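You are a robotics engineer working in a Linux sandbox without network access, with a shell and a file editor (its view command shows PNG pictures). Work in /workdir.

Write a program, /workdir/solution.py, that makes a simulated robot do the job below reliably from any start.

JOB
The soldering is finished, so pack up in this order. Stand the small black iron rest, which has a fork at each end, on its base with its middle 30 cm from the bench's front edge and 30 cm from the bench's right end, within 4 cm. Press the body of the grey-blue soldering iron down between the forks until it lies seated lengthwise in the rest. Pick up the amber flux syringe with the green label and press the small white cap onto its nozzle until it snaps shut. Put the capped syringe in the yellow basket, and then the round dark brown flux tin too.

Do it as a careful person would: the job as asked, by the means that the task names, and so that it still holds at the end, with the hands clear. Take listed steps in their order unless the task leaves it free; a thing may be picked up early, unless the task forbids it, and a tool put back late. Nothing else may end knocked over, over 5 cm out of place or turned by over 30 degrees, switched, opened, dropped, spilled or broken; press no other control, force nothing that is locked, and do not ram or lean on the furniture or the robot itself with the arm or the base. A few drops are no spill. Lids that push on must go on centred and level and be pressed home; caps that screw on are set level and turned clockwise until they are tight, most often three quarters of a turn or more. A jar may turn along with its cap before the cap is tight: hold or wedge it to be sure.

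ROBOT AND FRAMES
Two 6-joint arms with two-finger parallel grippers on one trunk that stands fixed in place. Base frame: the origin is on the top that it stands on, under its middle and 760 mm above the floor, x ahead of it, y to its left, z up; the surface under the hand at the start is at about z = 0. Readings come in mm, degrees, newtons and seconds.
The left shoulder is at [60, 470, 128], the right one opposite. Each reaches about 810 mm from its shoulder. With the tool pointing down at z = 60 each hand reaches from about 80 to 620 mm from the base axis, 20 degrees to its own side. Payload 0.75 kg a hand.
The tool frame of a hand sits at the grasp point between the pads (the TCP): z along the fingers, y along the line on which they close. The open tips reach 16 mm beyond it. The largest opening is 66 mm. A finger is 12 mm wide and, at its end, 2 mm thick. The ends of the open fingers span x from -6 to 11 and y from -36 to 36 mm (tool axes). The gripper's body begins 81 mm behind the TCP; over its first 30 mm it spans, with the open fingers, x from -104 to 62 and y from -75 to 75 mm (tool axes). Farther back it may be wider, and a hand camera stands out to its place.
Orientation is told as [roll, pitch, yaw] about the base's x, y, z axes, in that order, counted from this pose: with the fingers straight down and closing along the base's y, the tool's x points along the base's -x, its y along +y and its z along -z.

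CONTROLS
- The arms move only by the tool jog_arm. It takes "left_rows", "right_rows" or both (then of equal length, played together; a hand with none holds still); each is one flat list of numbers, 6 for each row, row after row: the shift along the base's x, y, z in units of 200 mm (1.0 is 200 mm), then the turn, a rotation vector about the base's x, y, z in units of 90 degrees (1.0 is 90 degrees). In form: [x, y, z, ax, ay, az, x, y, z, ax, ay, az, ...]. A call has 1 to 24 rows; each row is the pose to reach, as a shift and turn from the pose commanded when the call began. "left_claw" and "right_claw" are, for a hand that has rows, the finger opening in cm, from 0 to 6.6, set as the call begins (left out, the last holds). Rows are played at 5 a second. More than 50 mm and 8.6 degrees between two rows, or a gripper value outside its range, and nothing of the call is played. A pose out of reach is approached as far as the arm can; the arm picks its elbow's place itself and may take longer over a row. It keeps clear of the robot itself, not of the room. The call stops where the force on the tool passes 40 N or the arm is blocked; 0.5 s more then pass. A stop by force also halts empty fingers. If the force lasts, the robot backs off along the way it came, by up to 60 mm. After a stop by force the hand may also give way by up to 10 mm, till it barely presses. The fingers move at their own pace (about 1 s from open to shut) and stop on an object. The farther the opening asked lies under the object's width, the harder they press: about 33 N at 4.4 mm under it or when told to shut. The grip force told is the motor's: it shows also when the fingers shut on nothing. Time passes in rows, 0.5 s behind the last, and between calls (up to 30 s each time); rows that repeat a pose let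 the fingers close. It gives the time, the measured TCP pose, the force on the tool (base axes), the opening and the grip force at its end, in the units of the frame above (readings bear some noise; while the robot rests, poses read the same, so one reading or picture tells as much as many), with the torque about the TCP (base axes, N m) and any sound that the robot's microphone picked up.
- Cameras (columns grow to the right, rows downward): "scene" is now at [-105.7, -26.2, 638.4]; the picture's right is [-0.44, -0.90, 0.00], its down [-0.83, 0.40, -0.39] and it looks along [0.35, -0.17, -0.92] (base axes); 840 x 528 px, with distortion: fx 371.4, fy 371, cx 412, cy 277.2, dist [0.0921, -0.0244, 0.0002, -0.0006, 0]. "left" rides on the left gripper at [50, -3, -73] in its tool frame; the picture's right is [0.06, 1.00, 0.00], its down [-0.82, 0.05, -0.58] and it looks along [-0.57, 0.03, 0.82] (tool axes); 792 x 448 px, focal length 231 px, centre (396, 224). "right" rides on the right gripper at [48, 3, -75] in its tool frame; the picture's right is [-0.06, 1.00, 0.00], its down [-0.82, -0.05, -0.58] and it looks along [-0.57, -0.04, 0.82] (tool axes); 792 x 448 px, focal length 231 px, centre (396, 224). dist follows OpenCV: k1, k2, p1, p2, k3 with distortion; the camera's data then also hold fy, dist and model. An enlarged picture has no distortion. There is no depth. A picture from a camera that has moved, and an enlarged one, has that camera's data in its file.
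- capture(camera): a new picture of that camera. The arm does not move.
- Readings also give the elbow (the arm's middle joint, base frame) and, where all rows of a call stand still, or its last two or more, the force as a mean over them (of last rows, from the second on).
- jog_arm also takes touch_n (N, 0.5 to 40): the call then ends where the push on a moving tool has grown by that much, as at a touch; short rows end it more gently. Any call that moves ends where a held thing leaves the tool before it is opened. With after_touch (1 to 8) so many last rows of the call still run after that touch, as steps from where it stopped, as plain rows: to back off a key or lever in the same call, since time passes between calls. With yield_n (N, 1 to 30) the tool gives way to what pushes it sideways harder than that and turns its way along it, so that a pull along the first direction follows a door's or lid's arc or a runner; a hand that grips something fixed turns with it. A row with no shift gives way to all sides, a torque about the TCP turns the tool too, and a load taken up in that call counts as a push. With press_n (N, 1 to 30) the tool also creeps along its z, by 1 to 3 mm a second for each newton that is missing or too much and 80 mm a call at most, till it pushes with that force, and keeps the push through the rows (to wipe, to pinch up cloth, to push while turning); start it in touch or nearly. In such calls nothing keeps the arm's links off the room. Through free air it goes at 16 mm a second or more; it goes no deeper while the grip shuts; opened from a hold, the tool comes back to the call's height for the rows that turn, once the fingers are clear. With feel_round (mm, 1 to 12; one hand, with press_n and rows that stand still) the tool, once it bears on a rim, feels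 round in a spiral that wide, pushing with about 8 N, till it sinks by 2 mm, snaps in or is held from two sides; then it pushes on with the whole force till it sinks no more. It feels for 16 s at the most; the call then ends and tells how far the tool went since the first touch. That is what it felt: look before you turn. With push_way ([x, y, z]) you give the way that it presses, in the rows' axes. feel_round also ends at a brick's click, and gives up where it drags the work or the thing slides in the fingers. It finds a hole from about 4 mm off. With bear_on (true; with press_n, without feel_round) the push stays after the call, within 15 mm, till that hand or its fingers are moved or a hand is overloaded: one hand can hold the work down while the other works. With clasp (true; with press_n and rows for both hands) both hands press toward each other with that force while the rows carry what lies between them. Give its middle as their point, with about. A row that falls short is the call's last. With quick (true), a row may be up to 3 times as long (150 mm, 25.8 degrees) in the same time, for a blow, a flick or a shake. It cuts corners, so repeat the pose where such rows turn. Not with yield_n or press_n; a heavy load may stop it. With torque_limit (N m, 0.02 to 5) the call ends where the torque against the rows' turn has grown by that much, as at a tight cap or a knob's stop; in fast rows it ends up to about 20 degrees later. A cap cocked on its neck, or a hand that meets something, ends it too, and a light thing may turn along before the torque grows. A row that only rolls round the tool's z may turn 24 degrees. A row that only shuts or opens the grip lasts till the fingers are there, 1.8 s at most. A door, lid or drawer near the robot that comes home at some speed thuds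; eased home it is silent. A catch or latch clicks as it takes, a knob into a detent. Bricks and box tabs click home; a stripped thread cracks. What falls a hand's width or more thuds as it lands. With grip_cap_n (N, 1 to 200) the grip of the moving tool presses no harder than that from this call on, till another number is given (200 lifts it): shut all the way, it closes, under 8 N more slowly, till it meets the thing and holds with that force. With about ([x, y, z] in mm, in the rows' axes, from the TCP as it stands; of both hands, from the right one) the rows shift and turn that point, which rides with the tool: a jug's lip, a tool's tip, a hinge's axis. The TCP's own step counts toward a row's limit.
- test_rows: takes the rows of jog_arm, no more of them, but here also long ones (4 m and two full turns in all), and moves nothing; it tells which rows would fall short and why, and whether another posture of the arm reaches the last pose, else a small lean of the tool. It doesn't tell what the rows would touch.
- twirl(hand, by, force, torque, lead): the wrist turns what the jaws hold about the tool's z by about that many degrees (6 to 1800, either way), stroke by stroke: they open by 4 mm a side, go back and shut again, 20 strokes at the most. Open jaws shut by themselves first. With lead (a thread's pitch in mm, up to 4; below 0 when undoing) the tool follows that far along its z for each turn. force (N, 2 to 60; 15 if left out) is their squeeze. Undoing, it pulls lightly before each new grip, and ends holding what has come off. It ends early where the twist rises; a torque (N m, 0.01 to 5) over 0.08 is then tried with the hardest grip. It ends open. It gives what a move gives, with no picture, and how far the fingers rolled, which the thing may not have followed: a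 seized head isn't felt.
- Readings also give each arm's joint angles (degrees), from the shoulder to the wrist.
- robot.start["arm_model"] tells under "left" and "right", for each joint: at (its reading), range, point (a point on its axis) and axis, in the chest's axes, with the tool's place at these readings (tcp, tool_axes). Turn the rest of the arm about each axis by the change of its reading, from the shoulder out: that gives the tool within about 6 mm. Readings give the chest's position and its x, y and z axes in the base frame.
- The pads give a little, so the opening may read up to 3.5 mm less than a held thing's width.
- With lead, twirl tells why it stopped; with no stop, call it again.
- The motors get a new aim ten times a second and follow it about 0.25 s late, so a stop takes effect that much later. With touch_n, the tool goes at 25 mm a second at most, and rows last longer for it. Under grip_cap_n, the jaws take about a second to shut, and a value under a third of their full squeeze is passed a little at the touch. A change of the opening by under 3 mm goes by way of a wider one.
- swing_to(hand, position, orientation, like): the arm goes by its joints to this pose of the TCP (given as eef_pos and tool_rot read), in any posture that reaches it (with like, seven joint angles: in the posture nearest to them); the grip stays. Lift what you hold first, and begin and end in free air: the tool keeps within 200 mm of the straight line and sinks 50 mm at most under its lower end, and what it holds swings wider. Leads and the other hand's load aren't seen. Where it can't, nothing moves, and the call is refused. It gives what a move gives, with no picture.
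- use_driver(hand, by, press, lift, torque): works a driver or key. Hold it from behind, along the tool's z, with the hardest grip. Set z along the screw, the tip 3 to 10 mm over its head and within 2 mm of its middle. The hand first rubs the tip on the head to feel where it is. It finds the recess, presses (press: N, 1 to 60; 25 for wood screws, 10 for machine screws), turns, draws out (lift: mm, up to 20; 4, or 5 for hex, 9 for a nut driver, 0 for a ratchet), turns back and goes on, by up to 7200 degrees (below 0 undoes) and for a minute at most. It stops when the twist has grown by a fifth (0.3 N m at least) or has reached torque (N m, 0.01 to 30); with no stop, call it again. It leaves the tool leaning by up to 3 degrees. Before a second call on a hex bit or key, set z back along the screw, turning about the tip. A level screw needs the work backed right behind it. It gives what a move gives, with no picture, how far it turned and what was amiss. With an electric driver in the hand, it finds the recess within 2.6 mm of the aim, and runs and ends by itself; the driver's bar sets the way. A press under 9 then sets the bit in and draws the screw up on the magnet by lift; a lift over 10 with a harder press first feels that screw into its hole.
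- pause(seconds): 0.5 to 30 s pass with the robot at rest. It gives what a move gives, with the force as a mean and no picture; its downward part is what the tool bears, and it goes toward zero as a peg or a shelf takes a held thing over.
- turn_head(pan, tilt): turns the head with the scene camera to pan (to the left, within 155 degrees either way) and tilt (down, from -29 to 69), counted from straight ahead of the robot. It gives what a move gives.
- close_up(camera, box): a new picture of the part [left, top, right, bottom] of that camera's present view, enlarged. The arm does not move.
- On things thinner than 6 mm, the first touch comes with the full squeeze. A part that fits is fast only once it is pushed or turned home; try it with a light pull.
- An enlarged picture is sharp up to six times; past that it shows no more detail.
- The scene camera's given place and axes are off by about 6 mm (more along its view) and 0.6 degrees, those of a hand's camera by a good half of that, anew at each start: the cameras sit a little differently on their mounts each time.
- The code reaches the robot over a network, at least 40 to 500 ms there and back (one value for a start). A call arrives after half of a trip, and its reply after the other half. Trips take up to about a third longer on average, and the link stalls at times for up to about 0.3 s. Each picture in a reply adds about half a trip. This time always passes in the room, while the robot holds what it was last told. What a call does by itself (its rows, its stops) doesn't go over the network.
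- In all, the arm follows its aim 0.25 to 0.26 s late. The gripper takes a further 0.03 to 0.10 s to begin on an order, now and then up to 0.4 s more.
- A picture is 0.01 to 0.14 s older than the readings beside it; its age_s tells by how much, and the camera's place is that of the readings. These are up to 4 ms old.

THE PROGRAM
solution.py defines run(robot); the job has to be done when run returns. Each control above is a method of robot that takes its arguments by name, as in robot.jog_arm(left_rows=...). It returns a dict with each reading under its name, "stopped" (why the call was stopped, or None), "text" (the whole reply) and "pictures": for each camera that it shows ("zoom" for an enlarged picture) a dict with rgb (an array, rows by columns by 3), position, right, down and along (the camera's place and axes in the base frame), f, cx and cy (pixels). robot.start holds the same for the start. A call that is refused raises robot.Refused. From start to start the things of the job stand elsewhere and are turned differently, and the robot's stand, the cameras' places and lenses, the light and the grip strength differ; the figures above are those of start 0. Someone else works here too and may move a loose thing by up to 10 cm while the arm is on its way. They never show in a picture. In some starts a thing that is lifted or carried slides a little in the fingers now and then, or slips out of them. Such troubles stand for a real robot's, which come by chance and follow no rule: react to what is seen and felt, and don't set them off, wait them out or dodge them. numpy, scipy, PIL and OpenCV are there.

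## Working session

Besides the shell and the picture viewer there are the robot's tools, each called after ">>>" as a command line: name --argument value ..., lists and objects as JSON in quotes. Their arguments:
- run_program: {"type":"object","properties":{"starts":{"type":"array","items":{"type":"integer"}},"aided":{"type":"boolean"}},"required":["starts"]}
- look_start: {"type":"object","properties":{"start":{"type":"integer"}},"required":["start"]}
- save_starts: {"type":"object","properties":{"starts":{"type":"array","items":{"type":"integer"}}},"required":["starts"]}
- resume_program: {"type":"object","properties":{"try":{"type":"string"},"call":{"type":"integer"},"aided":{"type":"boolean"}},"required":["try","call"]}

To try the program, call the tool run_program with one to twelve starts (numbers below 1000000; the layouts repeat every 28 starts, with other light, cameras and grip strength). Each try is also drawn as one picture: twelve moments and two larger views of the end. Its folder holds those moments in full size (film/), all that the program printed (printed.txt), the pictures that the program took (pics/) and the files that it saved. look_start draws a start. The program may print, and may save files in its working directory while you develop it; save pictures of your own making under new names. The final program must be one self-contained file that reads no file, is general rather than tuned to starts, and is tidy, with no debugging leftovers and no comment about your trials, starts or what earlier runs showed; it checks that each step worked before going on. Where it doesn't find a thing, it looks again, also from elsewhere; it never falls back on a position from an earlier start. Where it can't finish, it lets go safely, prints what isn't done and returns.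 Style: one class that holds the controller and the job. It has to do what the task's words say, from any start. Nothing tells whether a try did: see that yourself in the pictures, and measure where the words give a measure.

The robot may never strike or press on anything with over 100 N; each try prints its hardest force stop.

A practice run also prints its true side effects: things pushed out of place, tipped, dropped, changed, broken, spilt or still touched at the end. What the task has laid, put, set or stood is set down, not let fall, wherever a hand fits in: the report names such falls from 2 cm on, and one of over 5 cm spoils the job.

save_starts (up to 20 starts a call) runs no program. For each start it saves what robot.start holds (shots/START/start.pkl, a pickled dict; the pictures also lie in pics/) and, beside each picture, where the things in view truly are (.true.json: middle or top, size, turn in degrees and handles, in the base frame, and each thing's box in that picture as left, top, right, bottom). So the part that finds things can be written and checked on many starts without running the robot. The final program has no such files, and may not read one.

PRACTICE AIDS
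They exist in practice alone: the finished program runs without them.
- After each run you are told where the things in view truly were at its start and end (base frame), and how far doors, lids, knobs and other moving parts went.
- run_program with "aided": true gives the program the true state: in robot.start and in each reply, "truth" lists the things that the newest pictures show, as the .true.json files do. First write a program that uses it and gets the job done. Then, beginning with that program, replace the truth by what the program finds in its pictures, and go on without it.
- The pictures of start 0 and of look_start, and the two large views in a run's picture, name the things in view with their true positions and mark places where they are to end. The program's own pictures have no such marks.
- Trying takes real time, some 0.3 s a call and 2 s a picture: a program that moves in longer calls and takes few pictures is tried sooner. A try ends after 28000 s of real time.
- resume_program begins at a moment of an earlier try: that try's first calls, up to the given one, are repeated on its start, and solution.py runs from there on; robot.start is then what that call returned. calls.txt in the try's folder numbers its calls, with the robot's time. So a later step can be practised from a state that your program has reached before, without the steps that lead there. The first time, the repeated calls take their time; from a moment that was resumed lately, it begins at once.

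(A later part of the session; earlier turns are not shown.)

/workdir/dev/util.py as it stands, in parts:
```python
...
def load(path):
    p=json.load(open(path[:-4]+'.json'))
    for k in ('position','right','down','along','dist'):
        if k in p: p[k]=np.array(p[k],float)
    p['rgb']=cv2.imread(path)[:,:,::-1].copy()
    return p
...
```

View /workdir/pics/a.jpg

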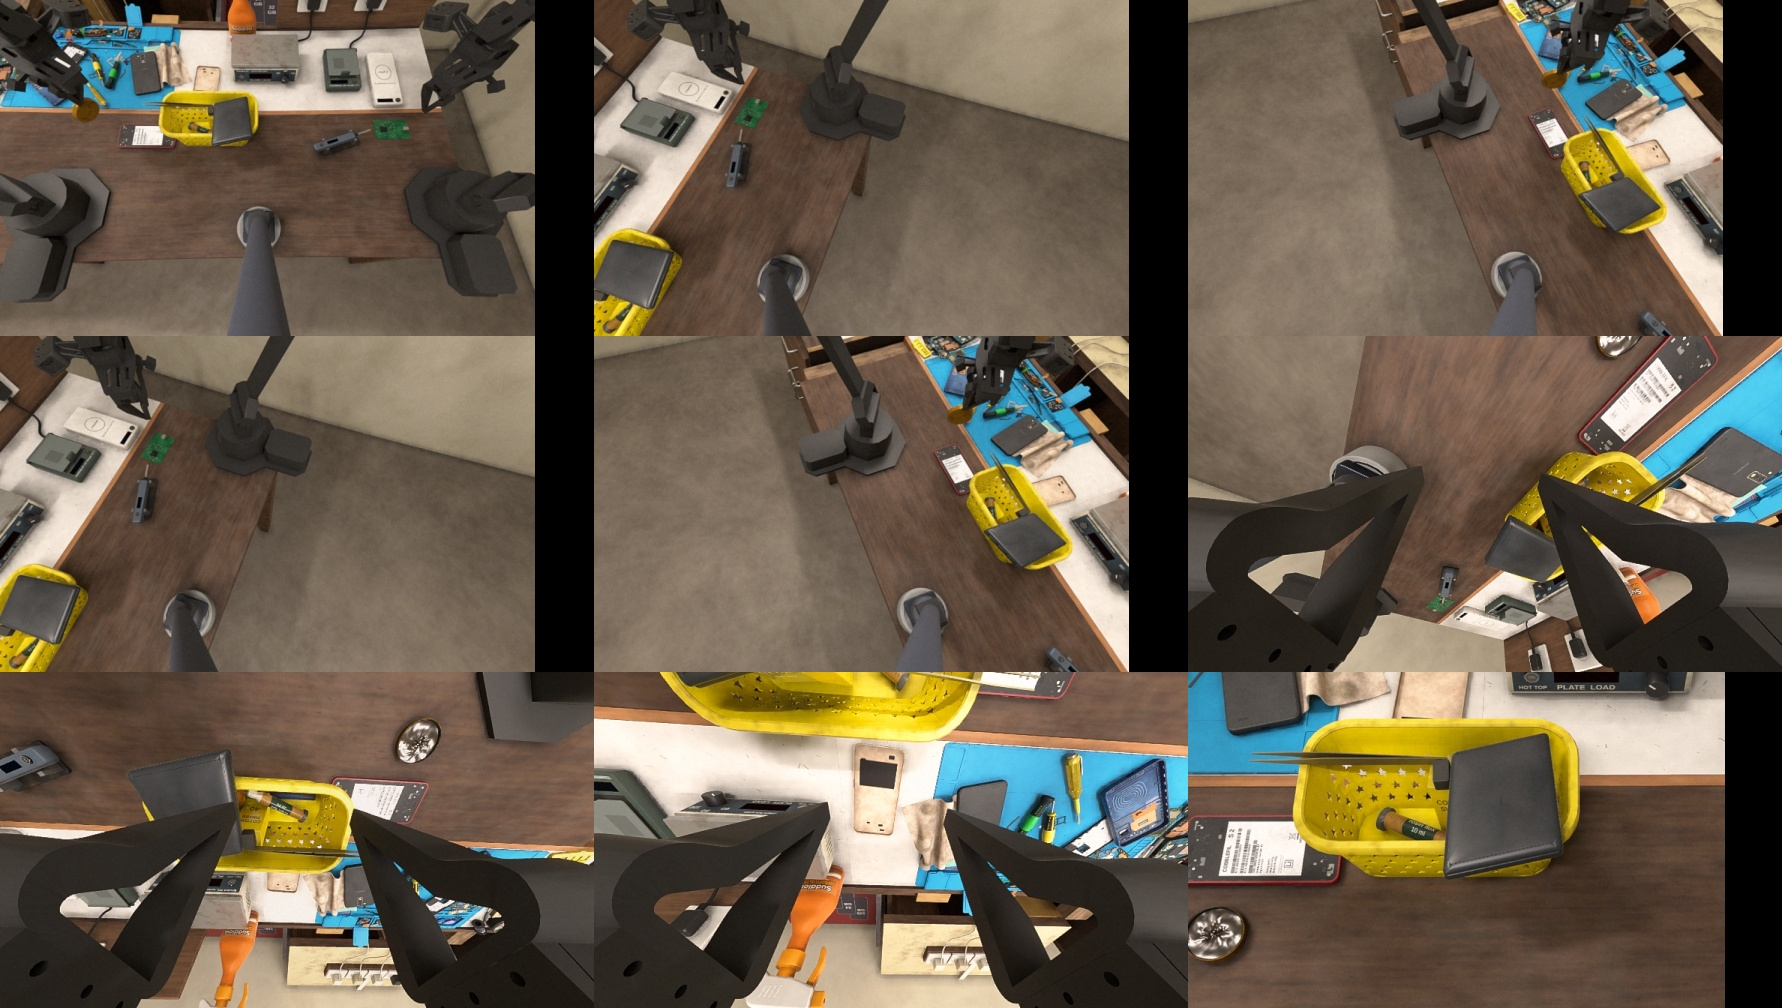

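```bash
cd /workdir && cat src/p2.py
```

```text
    # ------------------------------------------------------------------ pictures

    def make_view(self, camera, picture):
        """A picture with its lens and with its camera's pose, as told and as corrected."""
        told = self.frame(picture['position'])
        axes = np.column_stack([picture[axis] for axis in ('right', 'down', 'along')])
        told[:3, :3] = Rotation.from_matrix(axes).as_matrix()
        return self.corrected({'camera': camera, 'rgb': np.asarray(picture['rgb'], np.float32), 'told': told,
                               'focal': np.array([picture['f'], picture.get('fy', picture['f'])]),
                               'centre': np.array([picture['cx'], picture['cy']]) - 0.5, 'dist': picture.get('dist')})

    def corrected(self, view):
        """Bring the pose of a camera's newest view up to date with the calibration."""
        camera = view['camera']
        view['pose'] = view['told'] @ self.mount[camera]
        if camera in SIDE:
            view['pose'] = self.correction(camera, self.arm_error[camera]) @ view['pose']
        return view

    def capture(self, camera):
        return self.make_view(camera, self.call('capture', camera=camera)['pictures'][camera])

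    def close_up(self, view, point, radius):
        """An enlarged picture of the ball round a point, by the camera that has just taken the view."""
        middle = self.project(view, point)
        half = max(radius * view['focal'][0] / self.apply(inv(view['pose']), point)[2], view['rgb'].shape[0] / 12)
        size = view['rgb'].shape[1::-1]
        middle = np.clip(middle, 0, size)
        box = np.clip([middle - half, middle + half], 0, size).round().astype(int).ravel().tolist()
        return self.make_view(view['camera'], self.call('close_up', camera=view['camera'], box=box)['pictures']['zoom'])

    def look_round(self, pan, tilt):
        """A view from the head, turned that way."""
        if norm(np.subtract(self.state['head pan, tilt'], (pan, tilt))) > 1:
            self.call('turn_head', pan=pan, tilt=tilt)
        return self.capture('scene')

    def project(self, view, points):
        """The pixels at which a view shows the points."""
        local = self.apply(inv(view['pose']), points)
        flat = local[..., :2] / np.maximum(local[..., 2:], 1)
        if view['dist'] is not None:
            k1, k2, p1, p2, k3 = view['dist']
            square = np.minimum((flat ** 2).sum(-1, keepdims=True), 3)
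            flat = (flat * (1 + square * (k1 + square * (k2 + square * k3)) + 2 * (flat @ (p2, p1))[..., None])
                    + square * (p2, p1))
        return flat * view['focal'] + view['centre']

    @staticmethod
    def within(view, pixels):
        return ((pixels > 2) & (pixels < np.subtract(view['rgb'].shape[1::-1], 3))).all(-1)

    @staticmethod
    def sample(image, pixels):
        return cv2.remap(image, pixels.astype(np.float32), None, cv2.INTER_LINEAR, borderMode=cv2.BORDER_REPLICATE)

    @staticmethod
    def blur(image, sigma):
        return cv2.GaussianBlur(np.asarray(image, np.float32), (0, 0), sigma)

    @staticmethod
    def tones(rgb):
        """Brightness, warmth and greenness, on a logarithmic scale."""
        red, green, blue = np.moveaxis(np.log(rgb + 10), -1, 0)
        return np.stack([(red + green + blue) / 3, red - blue, green - (red + blue) / 2], -1)

    def from_above(self, view, cells, screens=()):
        """The view's colours at a grid of points, and which of them it shows beside the screening things."""
        pixels = self.project(view, cells)
        free = np.ones(view['rgb'].shape[:2], np.uint8)
        for pose, parts in screens:
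            for part in parts:
                points = self.apply(pose, part['points'])
                if self.apply(inv(view['pose']), points)[:, 2].min() > 1:
                    cv2.fillConvexPoly(free, cv2.convexHull(self.project(view, points).astype(np.int32)), 0)
        free = cv2.erode(free, np.ones((9, 9)))
        return self.sample(view['rgb'], pixels), self.within(view, pixels) & (self.sample(free, pixels) > 0)

    @staticmethod
    def window(point, radius):
        """The slices of the map that lie round a point."""
        middle = np.round(point[:2] - MAP_CORNER).astype(int)
        return tuple(slice(np.clip(m - radius, 0, size - 1), max(m + radius, 1)) for m, size in zip(middle, MAP_SIZE))

    # ------------------------------------------------------------------ calibration on the wood grain

    def usual_tones(self, rgb, mask):
        return np.median(self.tones(self.blur(rgb, 1.2))[mask], axis=0) if mask.any() else 0

    def grain_of(self, view, cells, likely):
        """The wood's pattern at a grid of points on the bench, and where it is seen; 'likely' marks mostly wood."""
        rgb, shown = self.from_above(view, cells, self.scenery())
        tones = self.tones(self.blur(rgb, 1.2)) - self.usual_tones(rgb, likely & shown)
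        usual, tolerance = COLOURS['wood']
        wood = shown & (abs(tones - usual) < tolerance).all(-1)
        wood = cv2.erode(cv2.medianBlur(wood.astype(np.uint8), 5), np.ones((5, 5)))

        def smooth(image, sigma):
            return self.blur(image * wood, sigma) / (self.blur(wood, sigma) + 1e-4)

        pattern = tones[..., 0] - smooth(tones[..., 0], 6)
        return (wood * pattern / np.sqrt(smooth(pattern ** 2, 8) + 2e-5)).astype(np.float32), wood > 0

    @staticmethod
    def match_grain(cells, pattern, reference, shared, reach, stride):
        """Patches of one pattern: their places, their places in the other, and how sure each axis is."""
        half, found = 17, []
        cover = cv2.blur(shared.astype(np.float32), (2 * half + 1, 2 * half + 1))
        edge = half + reach
        for i, j in product(*(range(edge, size - edge, stride) for size in shared.shape)):
            if cover[i, j] < 0.7:
                continue
            scores = cv2.matchTemplate(reference[i - edge:i + edge + 1, j - edge:j + edge + 1],
                                       pattern[i - half:i + half + 1, j - half:j + half + 1], cv2.TM_CCORR_NORMED)
            _, best, _, (b, a) = cv2.minMaxLoc(scores)
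            if best > 0.5 and 0 < a < 2 * reach and 0 < b < 2 * reach:
                before, after = scores[(a - 1, a), (b, b - 1)], scores[(a + 1, a), (b, b + 1)]
                sharpness = 2 * best - before - after + 1e-6
                shift = np.subtract((a, b), reach) + (after - before) / (2 * sharpness)
                found.append([cells[i, j], cells[i, j] + (*shift, 0), (*np.sqrt(sharpness * 10), 0)])
        return np.reshape(found, (-1, 3, 3)).transpose(1, 0, 2)

    @staticmethod
    def on_bench(pose, rays):
        """Where rays, given in the frame of a camera with this pose, meet the bench."""
        rays = rays @ pose[:3, :3].T
        return pose[:3, 3] - rays * pose[2, 3] / rays[:, 2:]

    def calibrate_head(self):
        """Find the head camera's mount that makes its views of the bench agree, and map the grain."""
        views = [self.look_round(*head) for head in SURVEY_VIEWS]
        beside_mast = (abs(self.cells[..., 0] - 30) < 70) & (abs(abs(self.cells[..., 1]) - 200) < 120)
        mount = np.zeros(6)

        def disagreement(guess):
            poses = [view['told'] @ self.frame(guess[:3], guess[3:]) for view in views]
            gaps = [((self.on_bench(pose, rays) - self.on_bench(poses[-1], others)) * weights).ravel()
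                    for pose, (rays, others, weights) in zip(poses, pairs)]
            return np.concatenate([*gaps, guess / (25, 25, 40, 3, 3, 3)])

        for reach, scales in ((36, (8, 2, 0.5)), (5, (0.2,)), (0, ())):
            for view in views:
                view['pose'] = view['told'] @ self.frame(mount[:3], mount[3:])
            patterns, woods = zip(*(self.grain_of(view, self.cells, beside_mast) for view in views))
            pairs = []
            for view, pattern, wood in zip(views[:-1] if reach else (), patterns, woods):
                here, there, weights = self.match_grain(self.cells, pattern, patterns[-1], wood & woods[-1], reach, 18)
                pairs.append((self.apply(inv(view['pose']), here), self.apply(inv(views[-1]['pose']), there), weights))
            for scale in scales:
                mount = least_squares(disagreement, mount, loss='cauchy', f_scale=scale).x
        self.mount['scene'] = self.frame(mount[:3], mount[3:])
        self.wood = np.any(woods, axis=0)
        self.grain = (np.sum(patterns, axis=0) / np.maximum(np.sum(woods, axis=0), 1)).astype(np.float32)

    def register(self, view):
        """Correct an arm's model by the grain in its hand's view, as a Kalman filter; note if that worked."""
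        hand = view['camera']
        known, mounted = self.arm_error[hand], view['told'] @ self.mount[hand]
        prior = np.linalg.cholesky(inv(self.arm_covariance[hand] + np.diag(0.08 * ARM_DOUBT) ** 2)).T
        window = self.window(view['pose'][:3, 3], 330)
        cells = self.cells[window]

        def gaps(error):
            return (self.on_bench(self.correction(hand, error) @ mounted, rays) - there) * weights

        def misfit(error, scale):
            off = gaps(error)
            off /= 0.3 * np.hypot(1, norm(off, axis=1, keepdims=True) / scale)
            return np.r_[off.ravel(), prior @ (error - known)]

        for reach, scales in ((14, (6, 2)) if known.any() else (40, (20, 6, 2)), (6, (1,)), (4, (0.5,))):
            pattern, wood = self.grain_of(self.corrected(view), cells, self.wood[window])
            shared = wood & self.wood[window]
            here, there, weights = self.match_grain(cells, pattern, self.grain[window], shared, reach, 13)
            rays = self.apply(inv(view['pose']), here)
            for scale in scales:
                solution = least_squares(misfit, self.arm_error[hand], args=(scale,))
                self.arm_error[hand] = solution.x
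        view['placed'] = sum(norm(gaps(solution.x), axis=1) < 0.5) >= max(25, 0.6 * len(rays))
        if view['placed']:
            self.arm_covariance[hand] = inv(solution.jac.T @ solution.jac)
        else:
            self.arm_error[hand] = known
        self.corrected(view)

    def look(self, hand):
        """A view from a hand, by which the hand's pose is corrected too."""
        view = self.capture(hand)
        self.register(view)
        return view

    def calibrate_hand(self, view):
        """Find a hand camera's mount from the fingers in its view, then the arm's errors."""
        hand = view['camera']
        told = self.reading(hand)
        fingers = self.fingers(self.opening(hand))
        seen, quality = told, 0
        for spread in ((5, 5, 7, 0, 0, 0), (2, 2, 2, 0.2, 0.2, 0.2)):
            seen, quality = self.fit(fingers[:2], seen, [{**view, 'pose': view['told']}], spread, [(seen, fingers[2:])])
        if quality > 0.6:
            self.mount[hand] = inv(view['told']) @ told @ inv(seen) @ view['told']
            self.register(view)

    # ------------------------------------------------------------------ fitting outlines

    def hidden(self, eye, points, pose, part, margin):
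        """Which points have a convex part, grown by margin, between them and the eye."""
        planes, local = part['planes'], inv(pose)
        start = self.apply(local, eye) @ planes[:, :3].T + planes[:, 3] - margin
        end = self.apply(local, points) @ planes[:, :3].T + planes[:, 3] - margin
        crossing = start / np.where(start == end, 1e-9, start - end)
        enters = np.where(end <= start, crossing, 0).max(1).clip(0)
        return enters < np.where(end > start, crossing, 1).min(1).clip(None, 1)

    def outline(self, parts, pose, view, screens):
        """Points on the visible outlines of the parts, and the outlines' normals in the picture."""
        points, normals = [], []
        spacing = norm(np.ptp(np.vstack([part['points'] for part in parts]), axis=0)) ** 0.5 / 7
        for part in parts:
            corners = self.apply(pose, part['points'])
            ring = corners[cv2.convexHull(self.project(view, corners).astype(np.float32), returnPoints=False).ravel()]
            ring = np.vstack([ring, ring[0]])
            run = np.r_[0, np.cumsum(norm(np.diff(ring, axis=0), axis=1))]
            marks = np.arange(spacing / 2, run[-1], spacing)
            points.append(np.column_stack([np.interp(marks, run, column) for column in ring.T]))
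            along = np.diff(self.project(view, ring), axis=0)[np.searchsorted(run, marks) - 1]
            normals.append(along[:, ::-1] * (1, -1) / (norm(along, axis=1, keepdims=True) + 1e-9))
        points, normals = np.vstack(points), np.vstack(normals)
        visible = self.within(view, self.project(view, points))
        for place, screen, margin in [(pose, parts, -0.2), *((*screen, 0.7) for screen in screens)]:
            for part in screen:
                visible &= ~self.hidden(view['pose'][:3, 3], points, place, part, margin)
        return points[visible], normals[visible]

    def edge_profiles(self, points, normals, pose, view, reach, tolerance):
        """For each outline point: how edge-like the view is along its normal, and how a change of pose moves it."""
        scale = view['focal'][0] / np.median(self.apply(inv(view['pose']), points)[:, 2])
        step = max(0.5, 0.12 * scale)
        count = int(min(reach * scale / step, 300)) + 6
        pixels = self.project(view, points)
        lines = pixels[:, None] + normals[:, None] * step * np.arange(-count, count + 1)[:, None]
        sideways = normals[:, None, ::-1] * (2 * step, -2 * step)
        image = self.blur(view['rgb'], 1.2 * step)
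        tones = self.tones(np.mean([self.sample(image, lines + k * sideways) for k in (-1, 0, 1)], axis=0))
        change = np.pad(norm((tones[:, 4:] - tones[:, :-4]) * (1, 1.25, 2.5), axis=2), ((0, 0), (2, 2)))
        peaks = (change >= cv2.dilate(change, np.ones((1, 5)))) * change ** 3 / (change ** 3 + 0.09 ** 3)
        width = max(tolerance * scale / step, 1.8)
        profiles = np.max([np.roll(peaks, k, axis=1) * np.exp(-0.5 * (k / width) ** 2)
                           for k in range(-int(2.5 * width), int(2.5 * width) + 1)], axis=0)
        profiles[:, (0, -1)] = 0
        local = self.apply(inv(pose), points)
        slopes = [((self.project(view, self.apply(pose @ self.frame(d[:3], d[3:]), local)) - pixels) * normals).sum(1)
                  for d in np.eye(6) * 0.1]
        return profiles.astype(np.float32), np.array(slopes) / (0.1 * step)

    def fit(self, parts, pose, views, spread, screens):
        """The pose near a guess at which the parts' outlines lie on edges, and the share of them that does.

        The spread tells how far the guess may be off, as shifts and turns along the guess's own axes.
        """
        guess, spread, total, quality = pose, np.array(spread, float), np.zeros(6), 0.0
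        for share, tolerance in ((1, 1.0), (0.4, 0.6), (0.15, 0.4)):
            reach = 3 + 3 * share * spread.max()
            outlines = [self.outline(parts, pose, view, screens) for view in views]
            evidence = [self.edge_profiles(points, normals, pose, view, reach, tolerance)
                        for view, (points, normals) in zip(views, outlines) if len(points)]
            count = sum(len(profiles) for profiles, _ in evidence)
            if count < 12:
                return guess, 0.0
            mean, scatter = np.zeros(6), np.diag(spread * share)
            for _ in range(7):
                tries = mean + self.random.normal(size=(1200, len(scatter))) @ scatter
                scores = sum(self.sample(profiles, np.dstack(np.broadcast_arrays(
                    tries @ slopes + profiles.shape[1] // 2, np.arange(len(profiles))))).sum(1)
                    for profiles, slopes in evidence) / count
                best = np.argsort(0.004 * (((total + tries) / (spread + 1e-9)) ** 2).sum(1) - scores)[:40]
                mean, quality = tries[best[:5]].mean(0), scores[best[0]]
                scatter = (tries[best] - mean) / np.sqrt(len(best))
            total += mean
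            pose = guess @ self.frame(total[:3], total[3:])
        return pose, float(quality)

    @staticmethod
    def best(fits):
        """Of fits, each a pose and its quality, the best one."""
        return max(fits, key=lambda found: found[1])
```

```bash
cd /workdir && sed -n 40,125p src/p6.py; cat dev/ed.py; cat dev/e25.py; cat dev/logger.py | head -120
```

```text
        """Say if the rest was last seen at its place."""
        if 'rest' not in self.places.keys() - self.dropped:
            return False
        return norm(self.places['rest'][:3, 3] - self.apply(self.corner, REST_GOAL)) < 30

    def seated(self):
        """Say if the iron was last seen lengthwise and right down in the rest."""
        if not {'rest', 'iron'} <= self.places.keys() - self.dropped:
            return False
        iron = inv(self.places['rest']) @ self.places['iron']
        return (abs(self.step_to(self.frame(IRON_SEAT), iron)) < (15, 3.5, 4, 10, 4, 4)).all()

    def cocked(self):
        """Say if the iron looks rolled onto an edge between the forks, rather than level."""
        view = self.look('right')
        guesses = [self.places['iron'] @ self.frame((0, 0, abs(roll) / 10), (roll, 0, 0)) for roll in (0, 27, -27)]
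        level, *rolled = (self.measure('iron', guess, view, 3, 1)[1] for guess in guesses)
        return max(rolled) > level

    def place_rest(self):
        """Stand the rest at its place, turned so that the iron in it will keep away from the other things."""
        if self.seated():
            self.take('right', 'iron', self.grips('iron'))
            self.lay_aside('right')
        self.seek('rest')
        near_first = sorted(self.grips('rest'), key=lambda grip: (self.places['rest'] @ grip)[0, 3])
        self.take('right', 'rest', near_first)
        others, stations = self.obstacles('rest', 'iron', *SIDE), self.stations('right', 'rest', {})
        both = self.shapes['rest'] + self.moved(self.frame(IRON_SEAT), self.shapes['iron'])
        heading = self.heading(self.held('right', 'rest'))
        goals = [self.frame(self.apply(self.corner, np.add(REST_GOAL, (*shift, 0))), (0, 0, heading + turn))
                 for shift in sorted(product((0, -15, 15), repeat=2), key=norm) for turn in TURNS]
        goals.sort(key=lambda goal: -self.gap(goal, both, others))
        goal = self.easiest((goal, stations(self.aim('right', 'rest', goal))) for goal in goals)
        self.require(goal is not None, 'there is no room for the rest at its place')
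        self.set_down('right', 'rest', goal)
        self.let_go('right', 'rest')
        self.require(self.rest_placed(), 'the rest has missed its place')

    def seat_iron(self):
        """Line the iron up over the forks and press it down between them."""
        seat = self.places['rest'] @ self.frame(IRON_SEAT)
        self.take('right', 'iron', [grip for grip in self.grips('iron') if self.joint_room('right', seat @ grip) > 0.4])

        def over_seat(height):
            return self.aim('right', 'iron', self.places['rest'] @ self.frame(IRON_SEAT), height)

        self.travel('right', over_seat(30))
        for height in (18, 13):
            view = self.look('right')
            self.check_load('iron', view)
            self.require(abs(self.held('right', 'iron')[2, 0]) < 0.2, 'the iron has pivoted in the fingers')
            self.remeasure('rest', view)
            self.settle('right', over_seat(height))
        self.slide('right', over_seat(-1), 4)
        self.require(self.pose('right')[2, 3] < over_seat(3)[2, 3], 'the iron has not gone between the forks')
        self.press('right', 14)
        self.require(self.pose('right')[2, 3] < over_seat(2.5)[2, 3], 'the iron has not gone down')
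        self.let_go('right', 'iron')
        if self.cocked():
            self.dropped.add('iron')
        self.require(self.seated(), 'the iron is not seated')

    # ------------------------------------------------------------------ the cap

    def syringe_grips(self):
        """The left hand takes the syringe near its nozzle and aslant, so that its flange can be set down first."""
        return [self.pointing_down((22, 0, -4.5), 0, 30)]

    def stand_syringe(self):
        """Stand the held syringe where the right hand can come from above; give that hand's yaw for it."""
        holder, capper = self.hand_shape(WIDTH['syringe'], self.loads['left']), self.hand_shape(OPENING['cap'], {})
        round_holder, round_capper = self.obstacles('left'), self.obstacles(*SIDE)

        def options():
            for spot, yaw in product(self.spots(25, self.pose('left')), TURNS):
                goal = self.standing(spot, yaw)
                holding = self.aim('left', 'syringe', goal)
                facing = self.heading(holding @ self.frame(turn=(0, -90, 0)))
                above = self.pointing_down(self.apply(goal, CAP_SEAT), facing)
                yield (goal, facing), [('left', holding, holder, round_holder),
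                                       ('left', self.raised(holding, CARRY), holder, round_holder),
                                       ('right', above, capper, round_capper)]

        plan = self.easiest(self.nearest_first(options()))
        self.require(plan, 'there is no room to stand the syringe')
def sub(f, *pairs):
    s = open(f).read()
    for a, b in pairs:
        assert s.count(a) == 1, (f, a, s.count(a))
        s = s.replace(a, b)
    open(f, 'w').write(s)
def method(f, name, text):
    """replace a whole method (with its decorator) by text"""
    import re
    s = open(f).read()
    m = re.search(r'(    @staticmethod\n)?    def ' + name + r'\(.*?\n(?=\n    (def |@|# -)|\Z|\n\Z|\n\ndef )', s, re.S)
    assert m, name
    text = text.strip('\n')
    s = s[:m.start()] + (text + '\n' + s[m.end():] if text else s[m.end() + 1:])
    open(f, 'w').write(s)
import glob
def anysub(*pairs):
    for a, b in pairs:
        fs = [f for f in sorted(glob.glob('/workdir/src/p*.py')) if a in open(f).read()]
        if len(fs) != 1: print('MISS', len(fs), a[:70]); continue
        sub(fs[0], (a, b))
def wrap(*texts):
    """break the one long line that holds a text before that text, aligned with the innermost open bracket"""
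    for before in texts:
        hits = [(f, l) for f in sorted(glob.glob('/workdir/src/p*.py')) for l in open(f).read().split('\n') if len(l) > 120 and before in l]
        if len(hits) != 1: print('MISS', len(hits), before); continue
        f, l = hits[0]; i = l.rindex(before); st = []
        for k, c in enumerate(l[:i]):
            if c in '([{': st.append(k)
            elif c in ')]}' and st: st.pop()
        sub(f, (l, l[:i].rstrip() + '\n' + ' ' * (st[-1] + 1 if st else len(l) - len(l.lstrip())) + l[i:]))


def main(J):
    t = J.state['time']
    run, n = ('038_start157', 178) if t > 300 else ('038_start166', 44)
    J.restore(run, n)
    if t > 300:
        J.run()
    else:
        J.places.pop('rest', None)
        spot = J.spot
        J.spot = lambda *a: (spot(*a), J.places.pop('rest', None))
        J.seek('rest')


import pickle, time, traceback
np.set_printoptions(suppress=True, precision=1, linewidth=200)
TRUE = {'rest': 'soldering iron rest', 'iron': 'cordless soldering iron', 'syringe': 'flux syringe', 'tin': 'burnt flux tin', 'basket': 'yellow basket', 'cap': 'syringe cap'}


def show(p):
    return f"{p[:3, 3]} rpy{Rotation.from_matrix(p[:3, :3]).as_euler('xyz', degrees=True)}"


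class Dev(PackUp):
    verbose = True

    def __init__(self, robot):
        self.log, self.truth, self.n = [], {}, 0
        super().__init__(robot)
        self.note(robot.start, 'start', {})

    def note(self, r, name, kw):
        for t in r.get('truth') or []:
            self.truth[t['name']] = t
        self.log.append(dict(name=name, kw=kw, state={k: v for k, v in self.state.items() if k not in ('pictures', 'truth', 'arm_model')}, truth=r.get('truth'),
                             pics={c: {k: v for k, v in p.items() if k != 'rgb'} for c, p in (r.get('pictures') or {}).items()},
                             mind=pickle.loads(pickle.dumps({k: getattr(self, k) for k in ('mount', 'arm_error', 'arm_covariance', 'loads', 'places', 'lead', 'capped', 'stowed', 'gripped', 'dropped', 'cap_sound', 'yellow', 'rolls', 'cap_fell')}))))

    def say(self, *a):
        print(f'[{self.n} t{self.state["time"]:.0f}]', *a, file=open('dev.txt', 'a'))

    def call(self, control, **kw):
        r = super().call(control, **kw)
        self.n += 1
        self.note(r, control, kw)
        extra = [l for l in r['text'].split('\n') if l and not l.startswith(('time', 'left_', 'right_', 'chest', 'head', 'left joints', 'right joints', 'stops so far'))]
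        if control not in ('capture', 'close_up', 'test_rows') and (extra or r['stopped']):
            self.say(control, 'TEXT', extra, r['stopped'])
        return r

    def slide(self, hand, end, *a, **k):
        start = self.pose(hand)
        r = super().slide(hand, end, *a, **k)
        if self.verbose:
            self.say('  slide', hand, self.step_to(start, end)[:3], 'left', self.step_to(self.pose(hand), end), 'F', self.state[hand + '_wrist_force'], k or '')
        return r

    def travel(self, hand, pose, *a, **k):
        super().travel(hand, pose, *a, **k)
        self.say('travel', hand, show(pose), 'q', self.solve(hand, pose).round(), 'left', self.step_to(self.pose(hand), pose))

    def set_claw(self, hand, opening, **k):
        super().set_claw(hand, opening, **k)
        self.say('claw', hand, round(opening), '->', self.opening(hand), self.state[hand + '_grasp_force'], 'at', self.pose(hand)[:3, 3])

    def register(self, view):
        before = self.pose(view['camera'])
        super().register(view); r = view['placed']
        if not r or norm(self.step_to(before, self.pose(view['camera']))[:3]) > 3:
            self.say('  register', view['camera'], r, self.step_to(before, self.pose(view['camera'])))
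        return r

    fits = ()

    def fit(self, parts, pose, views, spread, screens):
        r = super().fit(parts, pose, views, spread, screens)
        self.fits += (round(r[1], 2),)
        for name in ('cap', 'syringe'):
            if len(views) == 2 and parts is self.shapes[name] and 'cap' in self.loads['right'] and 'syringe' in self.loads['left']:
                self.tell(name, 'over nozzle', pose, r[0])
        return r

    def tell(self, name, what, before, after):
        t = self.truth.get(TRUE.get(name), {})
        mid = after is not None and self.apply(after, {'iron': (29.8, 0, 0), 'rest': (0, 0, 14), 'basket': (0, 0, 47)}.get(name, (0, 0, 0)))
        self.say('  fit', what, name + str(self.rolls[name] or ''), 'q', self.fits if len(self.fits) < 4 else (len(self.fits), self.fits[0], max(self.fits), max(self.fits[-3:])), *(('at', after[:3, 3].round()) if after is not None else ()),
                 *(('moved', self.step_to(before, after)) if before is not None and after is not None else ()), *(('err', mid - t['centre'], 'tilt', t['tilt']) if t and after is not None else ()))
        self.fits = ()

    def remeasure(self, name, view):
        self.fits, before = (), self.places[name]
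        try:
            super().remeasure(name, view)
        finally:
            self.tell(name, 'place', before, self.places[name])

    def remeasure_basket(self, views):
        self.fits, before = (), self.places['basket']
        try:
            super().remeasure_basket(views)
        finally:
            self.tell('basket', 'place', before, self.places['basket'])

    def measure_load(self, name, view):
        self.fits, before = (), self.held(view['camera'], name)
        r = super().measure_load(name, view)
        self.tell(name, 'load', before, self.held(view['camera'], name))
        return r

    def spot(self, name, view):
        self.fits = ()
        r = super().spot(name, view)
        if r or self.fits:
            self.tell(name, f'spot {r}', None, self.places.get(name))
        return r

    def confirm(self, name, pose, least):
        self.fits = ()
        r = super().confirm(name, pose, least)
        if pose is not None:
          self.tell(name, f'confirm {r}', pose, self.places.get(name))
        return r

    def map_basket(self, views):
        r = super().map_basket(views)
        self.say('  yellow', len(views), r[1], len(r[0]))
        return r

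    def deepest(self, name, turns):
        r = super().deepest(name, turns)
        self.say('  deepest', name, len(turns), r[1], show(r[0]), (r[0] @ self.loads['left'][name])[:3, 3])
        return r
```

```bash
cd /workdir && cat src/p1.py; sed -n 120,200p dev/logger.py; cat dev/drop4.py; sed -n 186,196p runs/043_start177/calls.txt | cut -c1-200
```

```text
    # ------------------------------------------------------------------ geometry

    @staticmethod
    def frame(shift=(0, 0, 0), turn=(0, 0, 0)):
        """The pose with this position and rotation vector."""
        pose = np.eye(4)
        pose[:3, :3] = cv2.Rodrigues(np.radians(np.asarray(turn, float)))[0]
        pose[:3, 3] = shift
        return pose

    @staticmethod
    def apply(pose, points):
        return np.asarray(points, float) @ pose[:3, :3].T + pose[:3, 3]

    @staticmethod
    def step_to(start, end):
        """The shift and the rotation vector, in base axes, that lead from one pose to another."""
        turn = Rotation.from_matrix(end[:3, :3] @ start[:3, :3].T).as_rotvec(degrees=True)
        return np.r_[end[:3, 3] - start[:3, 3], turn]

    @staticmethod
    def heading(pose):
        return np.degrees(np.arctan2(pose[1, 0], pose[0, 0]))

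    def stepped(self, pose, step):
        """The pose after a shift and a turn about its own origin, both in base axes."""
        result = self.frame(turn=step[3:]) @ pose
        result[:3, 3] = pose[:3, 3] + step[:3]
        return result

    def raised(self, pose, height):
        return self.frame((0, 0, height)) @ pose

    def backed(self, pose):
        """A hand's pose, drawn back along its fingers."""
        return pose @ self.frame((0, 0, -HOVER))

    def pointing_down(self, point, yaw, pitch=0):
        """A hand pose with its x axis (the camera's side) toward yaw, leaning to that side by pitch."""
        return self.frame(point, (0, 0, yaw)) @ self.frame(turn=(0, pitch, 0)) @ self.frame(turn=(180, 0, 0))

    def standing(self, point, yaw):
        """The pose of the syringe as it stands on its flange, under a point."""
        return self.frame((*point[:2], 43), (0, 0, yaw)) @ self.frame(turn=(0, -90, 0))

    # ------------------------------------------------------------------ shapes, as lists of convex parts

    @staticmethod
    def part(points):
        """The convex part that encloses the points."""
        hull = ConvexHull(points)
        return {'points': hull.points, 'faces': hull.simplices, 'planes': np.unique(hull.equations.round(5), axis=0)}

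    def moved(self, pose, parts):
        return [{'points': self.apply(pose, part['points']), 'faces': part['faces'],
                 'planes': part['planes'] @ inv(pose)}
                for part in parts]

    def box(self, xs, ys, zs):
        return self.part(list(product(xs, ys, zs)))

    def slab(self, *levels):
        """A part through level rounded rectangles, each as (z, half length, half width, corner radius)."""
        arc = np.radians(np.linspace(0, 90, 7))
        return self.part([(sx * (length - radius + radius * np.cos(a)), sy * (width - radius + radius * np.sin(a)), z)
                          for z, length, width, radius in levels for sx, sy, a in product((1, -1), (1, -1), arc)])

    def disc(self, *levels):
        """A part that is round about z, through (z, radius) levels."""
        return self.slab(*[(z, radius, radius, radius) for z, radius in levels])

    def rod(self, *sections, widen=1.0):
        """A part that is round about x, through (x, radius) sections."""
        return self.part([(x, widen * radius * np.cos(a), radius * np.sin(a))
                          for x, radius in sections for a in np.radians(np.arange(0, 360, 15))])

    def make_shapes(self):
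        """The things, each in its own frame, and the robot; 'hollow' is the space inside the basket."""
        forks = [self.box(xs, ys, zs) for xs in ((30, 38), (-50, -42))
                 for ys, zs in (((-12, 12), (4, 18)), ((12, 17), (4, 28)), ((-17, -12), (4, 28)))]
        mast = [self.disc((0, 50), (65, 50)), self.disc((65, 35), (100, 35)),
                *self.moved(self.frame((0, 0, 80), (0, -17.4, 0)), [self.disc((0, 18), (480, 18))])]
        base = [self.disc((0, 102), (78, 102), (85, 70)), self.disc((85, 42), (150, 42)),
                self.box((-198, -60), (-57, 57), (0, 90))]
        guarded = [self.disc((0, 115), (90, 115)), self.disc((90, 70), (150, 70)),
                   self.box((-210, 0), (-70, 70), (0, 103))]
        feet = [self.frame((x, y, 0)) for x, y, _ in SHOULDER.values()]
        return {
            'robot': mast + [part for foot in feet for part in self.moved(foot, base)],
            'fence': [mast[-1], self.box((-400, -60), (-1, 1), (195, 260)),
                      *(part for foot in feet for part in self.moved(foot, guarded))],
            'forearm': [self.box((-22, 22), (-46, 46), (0, FOREARM + 20))],
            'wrist': [self.box((-25, 19), (-75, 75), (-130, -92)), self.box((19, 60), (-14, 14), (-128, -88)),
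                      self.box((-108, -25), (-24, 24), (-175, -113)), self.box((-45, 35), (-40, 40), (-217, -120))],
            'rest': [self.slab((0, 56, 22, 5), (4, 56, 22, 5)), *forks],
            'iron': [self.slab((-8.5, 56, 8.2, 3), (-6.7, 57.7, 10, 4), (6.7, 57.7, 10, 4), (8.5, 56, 8.2, 3)),
                     self.rod((57.8, 7), (69, 4)), self.rod((69, 2.6), (105, 2.6), (117.3, 0.3))],
            'syringe': [self.rod((-43, 9), (-37, 9), widen=4 / 3), self.rod((-37, 9), (-15, 9)),
                        self.rod((-15, 9), (21, 9)), self.rod((21, 9), (36, 9)), self.rod((36, 8.6), (43, 5))],
            'cap': [self.disc((-6, 5.65), (-5, 6.2), (5, 6.2), (6, 5.65))],
            'tin': [self.disc((-5, 26), (4, 26)), self.disc((4, 25.6), (5, 25.6))],
            'hollow': [self.slab((4, 91, 31, 24), (86, 110, 56, 30), (PILE_HEIGHT, 111, 57, 30))],
            'long walls': [self.part([(x, side * y, z) for x in (-100, 100)
                                      for y, z in ((33, 0), (57, RIM_HEIGHT), (66, RIM_HEIGHT))])
                           for side in (1, -1)],
            'basket': [self.slab((0, 98, 40, 32), (85, 112, 58, 30)),
                       self.slab((RIM_HEIGHT - 0.1, 111, 57, 31), (RIM_HEIGHT, 111, 57, 31)),
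                       self.slab((85, 117, 66, 37), (RIM_HEIGHT, 117, 66, 37))],
        }

    def roll_shape(self, name, roll):
        """Roll a thing about the x axis of its frame."""
        self.shapes[name] = self.moved(self.frame(turn=(roll, 0, 0)), self.shapes[name])
        self.rolls[name] = (self.rolls[name] + roll) % 360

    @lru_cache(maxsize=32)
    def fingers(self, opening):
        """Both fingers, through sections given as (z, least x, greatest x, inner y, outer y)."""
        tip, knee, root = (0, -4.7, 4.7, 0, 0.4), (-45, -19.6, 12.6, 3.7, 23), (-70, -28, 23, 6, 27.3)
        slide = (-90, -24, 18, 7, 27.3)
        return [self.part([(x, side * (opening / 2 + y), z) for z, *span in pair for x in span[:2] for y in span[2:]])
                for pair in ((tip, knee), (knee, root, slide)) for side in (1, -1)]

    def scenery(self, *skip):
        """The pose and the parts of everything known, but for the things and hands to skip."""
        items = [(pose, self.shapes[name]) for name, pose in self.places.items() if name not in skip]
        for hand in (hand for hand in SIDE if hand not in skip):
            items.append((self.pose(hand), self.fingers(self.opening(hand))))
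            items += [(self.held(hand, name), self.shapes[name]) for name in self.loads[hand] if name not in skip]
        return items

    def skin(self, parts):
        """Points spread over the parts' surfaces, about 4 mm apart."""
        for part in (part for part in parts if 'skin' not in part):
            corners = part['points'][part['faces']]
            areas = norm(np.cross(corners[:, 1] - corners[:, 0], corners[:, 2] - corners[:, 0]), axis=1) / 2
            faces = self.random.choice(corners, int(areas.sum() / 16), p=areas / areas.sum())
            weights = self.random.dirichlet((1, 1, 1), len(faces))
            part['skin'] = np.vstack([part['points'], np.einsum('ij,ijk->ik', weights, faces)])
        return np.vstack([part['skin'] for part in parts])

    @staticmethod
    def outside(part, points):
        """How far each point lies outside a part."""
        return (points @ part['planes'][:, :3].T + part['planes'][:, 3]).max(-1)

    def gap(self, pose, parts, points):
        """The least distance between the parts and the points, counted up to 30 mm."""
        points, least = self.apply(inv(pose), points), 30
        for part in parts:
            near = points
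            for axis, (low, high) in enumerate(zip(part['points'].min(0) - least, part['points'].max(0) + least)):
                near = near[(near[:, axis] > low) & (near[:, axis] < high)]
            least = self.outside(part, near).min(initial=least)
        return least

    # ------------------------------------------------------------------ kinematics

    def links(self, hand, joints):
        """Poses of the forearm (at the elbow) and of the hand."""
        side = SIDE[hand]
        upper = self.frame(SHOULDER[hand], (0, 0, side * joints[0])) @ self.frame(turn=(0, joints[1], 0))
        fore = upper @ self.frame(UPPER_ARM, (0, joints[2], 0)) @ self.frame(turn=(0, 0, side * joints[3]))
        wrist = fore @ self.frame((0, 0, FOREARM), (0, joints[4], 0)) @ self.frame(turn=(0, 0, side * joints[5]))
        return fore, wrist @ self.frame(TCP_TO_TIPS + (0, 0, WRIST_TO_TCP))

    def solve(self, hand, pose):
        """Joint angles for a hand pose, with the elbow up; the arm is stretched if it is too far."""
        side = SIDE[hand]
        x, y, z = self.apply(pose, -TCP_TO_TIPS - (0, 0, WRIST_TO_TCP)) - SHOULDER[hand]
        reach, upper = norm((x, y, z)), norm(UPPER_ARM)
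        crank = np.arctan2(UPPER_ARM[0], UPPER_ARM[2])
        lift = np.arccos(min(1, (reach ** 2 + upper ** 2 - FOREARM ** 2) / (2 * reach * upper)))
        bend = np.arccos(min(1, (reach ** 2 - upper ** 2 - FOREARM ** 2) / (2 * upper * FOREARM)))
        waist, shoulder, elbow = np.degrees([np.arctan2(y, x), np.arccos(z / reach) - lift - crank, bend + crank])
        rest = inv(self.frame(turn=(0, 0, waist)) @ self.frame(turn=(0, shoulder + elbow, 0))) @ pose
        roll, pitch, twist = np.degrees([np.arctan2(rest[1, 2], rest[0, 2]), np.arccos(np.clip(rest[2, 2], -1, 1)),
                                         np.arctan2(rest[2, 1], -rest[2, 0])])
        return np.array([side * waist, shoulder, elbow, side * roll, pitch, side * twist])

    def base_error(self, hand, error):
        """How an error of an arm's model shifts and tilts the arm as a whole."""
        return self.frame(SHOULDER[hand] + error[6:9], (*error[9:], 0)) @ self.frame(-SHOULDER[hand])

    def motors(self, hand, pose):
        """The joint readings at which a hand truly has a pose."""
        return self.solve(hand, inv(self.base_error(hand, self.arm_error[hand])) @ pose) - self.arm_error[hand][:6]

    def joint_room(self, hand, pose):
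        """How much of its usual margin the tightest joint has left at a pose."""
        joints = self.motors(hand, pose)
        return min(((joints - JOINT_LOW) / JOINT_MARGIN).min(), (JOINT_HIGH - joints).min() / JOINT_MARGIN.min())

    def reading(self, hand):
        """The hand's pose as its motors tell it."""
        pose = self.frame(self.state[f'{hand}_eef_pos'])
        pose[:3, :3] = Rotation.from_euler('xyz', self.state[f'{hand}_tool_rot'], degrees=True).as_matrix()
        return pose @ self.frame(turn=(0, 180, 0)) @ self.frame(TCP_TO_TIPS)

    def joints(self, hand):
        return self.solve(hand, self.reading(hand))

    def correction(self, hand, error):
        """What turns the present readings into true poses, if the arm's model has this error."""
        joints = np.delete(self.state[f'{hand}_joint angles'], 2)
        return self.base_error(hand, error) @ self.links(hand, joints + error[:6])[1] @ inv(self.links(hand, joints)[1])

    def pose(self, hand):
        """The hand's pose as its camera has corrected it."""
        return self.correction(hand, self.arm_error[hand]) @ self.reading(hand)

    def held(self, hand, name):
        """The pose of a hand's load."""
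        return self.pose(hand) @ self.loads[hand][name]

    def opening(self, hand):
        return self.state[f'{hand}_width']

    def slipped(self, hand):
        """Say if a hand's fingers have shut farther than its load allows."""
        return bool(self.loads[hand]) and self.opening(hand) < self.gripped[hand] - 5.5

    def call(self, control, **arguments):
        """Use a control; keep track of the cap's last sound, and of how far the joints creep toward their commands."""
        commands = {hand: self.joints(hand) + self.lead[hand] for hand in SIDE}
        reply = getattr(self.robot, control)(**arguments)
        self.state.update(reply)
        self.cap_sound = [self.cap_sound, *re.findall('snap|pop', str(reply.get('heard')))][-1]
        self.lead = {hand: commands[hand] - self.joints(hand) for hand in SIDE}
        return reply

        return r

    def find_stowed_syringe(self, *views):
        r = super().find_stowed_syringe(*views)
        self.say('  stowed syringe', show(self.places['basket'] @ r))
        return r

    def require(self, condition, trouble):
        if not condition:
            self.say('TROUBLE', trouble)
        super().require(condition, trouble)

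    def restore(self, run, n):
        log = pickle.load(open(f'/workdir/runs/{run}/log.pkl', 'rb'))
        self.__dict__.update(pickle.load(open(f'/workdir/runs/{run}/maps.pkl', 'rb')))
        self.__dict__.update(log[min(n + 1, len(log) - 1)]['mind'])
        for name, roll in self.rolls.items():
            self.shapes[name] = self.moved(self.frame(turn=(roll, 0, 0)), self.shapes[name])
        if self.capped:
            self.shapes['syringe'] += self.moved(self.frame(CAP_SEAT, (0, 90, 0)), self.shapes['cap'])
        self.state = {**log[n]['state'], **self.robot.start}
        self.surveyed = True

    def dump(self):
        pickle.dump(self.log, open('log.pkl', 'wb'))
        pickle.dump({k: getattr(self, k) for k in ('grain', 'wood', 'corner', 'bare', 'pile')}, open('maps.pkl', 'wb'))


def run(robot):
    J = Dev(robot)
    try:
        main(J)
    except Exception:
        J.say(traceback.format_exc()); print(traceback.format_exc().split('\n')[-2])
    J.dump()
    J.say('cpu', time.process_time())


def main(J):
    seed = int(abs(sum(J.state['right_eef_pos'])) * 10)
    rng = np.random.default_rng(seed)
    follow, left = J.follow, {'cap': int(rng.random() < 0.3), 'syringe': 1, 'capped': 1, 'tin': 2, 'iron': 1, 'rest': 1}

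    def dropping(hand, poses):
        for name in J.loads[hand]:
            key = 'capped' if name == 'syringe' and J.capped else name
            k = rng.integers(1, len(poses) + 1)
            low = J.lowest(poses[k - 1] @ J.loads[hand][name], J.shapes[name])
            if left.get(key) and 15 < low < 50 and rng.random() < {'cap': 0.5, 'capped': 0.4}.get(key, 0.3):
                left[key] -= 1
                follow(hand, poses[:k])
                J.say('DROP', key, round(low), show(J.held(hand, name)))
                J.set_claw(hand, J.opening(hand) + 6)
                J.set_claw(hand, 0)
        follow(hand, poses)

    J.follow = dropping
    J.run()
186 451.9 s jog_arm
187 452.1 s capture
188 454.3 s capture
189 457.4 s jog_arm
190 458.9 s jog_arm
191 461.0 s jog_arm
192 462.9 s jog_arm
193 465.7 s jog_arm
194 468.2 s jog_arm
195 473.6 s jog_arm
196 475.9 s jog_arm
```

```bash
cd /workdir && cat > dev/t.py <<'E'
import pickle
log=pickle.load(open('runs/043_start177/log.pkl','rb'))
for n in range(186,193):
    s=log[n]['state']; print(n,log[n]['name'],{k:v for k,v in log[n]['kw'].items() if 'claw' in k},s['left_width'],s['left_grasp_force'],s['right_width'],s['right_grasp_force'],s['left_wrist_force'],s['right_wrist_force'],s['stopped'])
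E
python dev/t.py; grep -h "left the tool" runs/0{25,29,32,34,38,42,43}_*/dev.txt | grep TROUBLE | cut -c1-130 | sed 's/\[.*\] //; s/row [0-9]*/row N/' | sort | uniq -c
```

```text
186 capture {} 30.0 0.1 50.5 32.9 [-2.8, -0.2, 5.1] [-0.2, -3.1, 2.6] None
187 capture {} 30.0 0.1 50.5 32.9 [-2.8, -0.2, 5.1] [-0.2, -3.1, 2.6] None
188 jog_arm {} 30.0 0.1 50.5 33.0 [-1.6, -0.5, 6.5] [-0.6, -3.9, 2.7] None
189 jog_arm {'left_claw': 0.0} 8.7 33.2 0.0 19.9 [-1.8, 0.4, -0.9] [-0.7, -4.2, -0.3] stopped in row 2 (right hand): the held thing left the tool; the commanded pose is now the measured one
190 jog_arm {'right_claw': 6.0} 8.7 33.2 60.4 0.1 [-0.3, 0.5, -1.4] [-1.1, -4.9, -1.5] None
191 jog_arm {} 8.7 33.2 60.4 0.1 [-0.6, 1.1, -0.4] [1.5, 11.0, -6.7] None
192 jog_arm {} 8.7 33.1 60.4 0.1 [-1.2, -1.7, -8.3] [-0.7, 6.4, -6.3] None
      1 TROUBLE the left arm was stopped in row N (left hand): the held thing left the tool; the commanded pose is now the mea
      3 TROUBLE the left arm was stopped in row N (left hand): the held thing left the tool; the commanded pose is now the meas
      1 TROUBLE the left arm was stopped in row N (right hand): the held thing left the tool; the commanded pose is now the mea
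      1 TROUBLE the left arm was stopped: stopped in row N (left hand): the held thing left the tool; the commanded pose is no
      1 TROUBLE the right arm was stopped in row N (left hand): the held thing left the tool; the commanded pose is now the mea
      1 TROUBLE the right arm was stopped in row N (right hand): the held thing left the tool; the commanded pose is now the m
     10 TROUBLE the right arm was stopped in row N (right hand): the held thing left the tool; the commanded pose is now the me
      4 TROUBLE the right arm was stopped in row N (right hand): the held thing left the tool; the commanded pose is now the mea
      3 TROUBLE the right arm was stopped in row N (right hand): the held thing left the tool; the commanded pose is now the meas
      1 TROUBLE the right arm was stopped: stopped in row N (right hand): the held thing left the tool; the commanded pose is n
      1 TROUBLE the right arm was stopped: stopped in row N (right hand): the held thing left the tool; the commanded pose is no
      2 TROUBLE the right arm was stopped: stopped in row N (right hand): the held thing left the tool; the commanded pose is now
```

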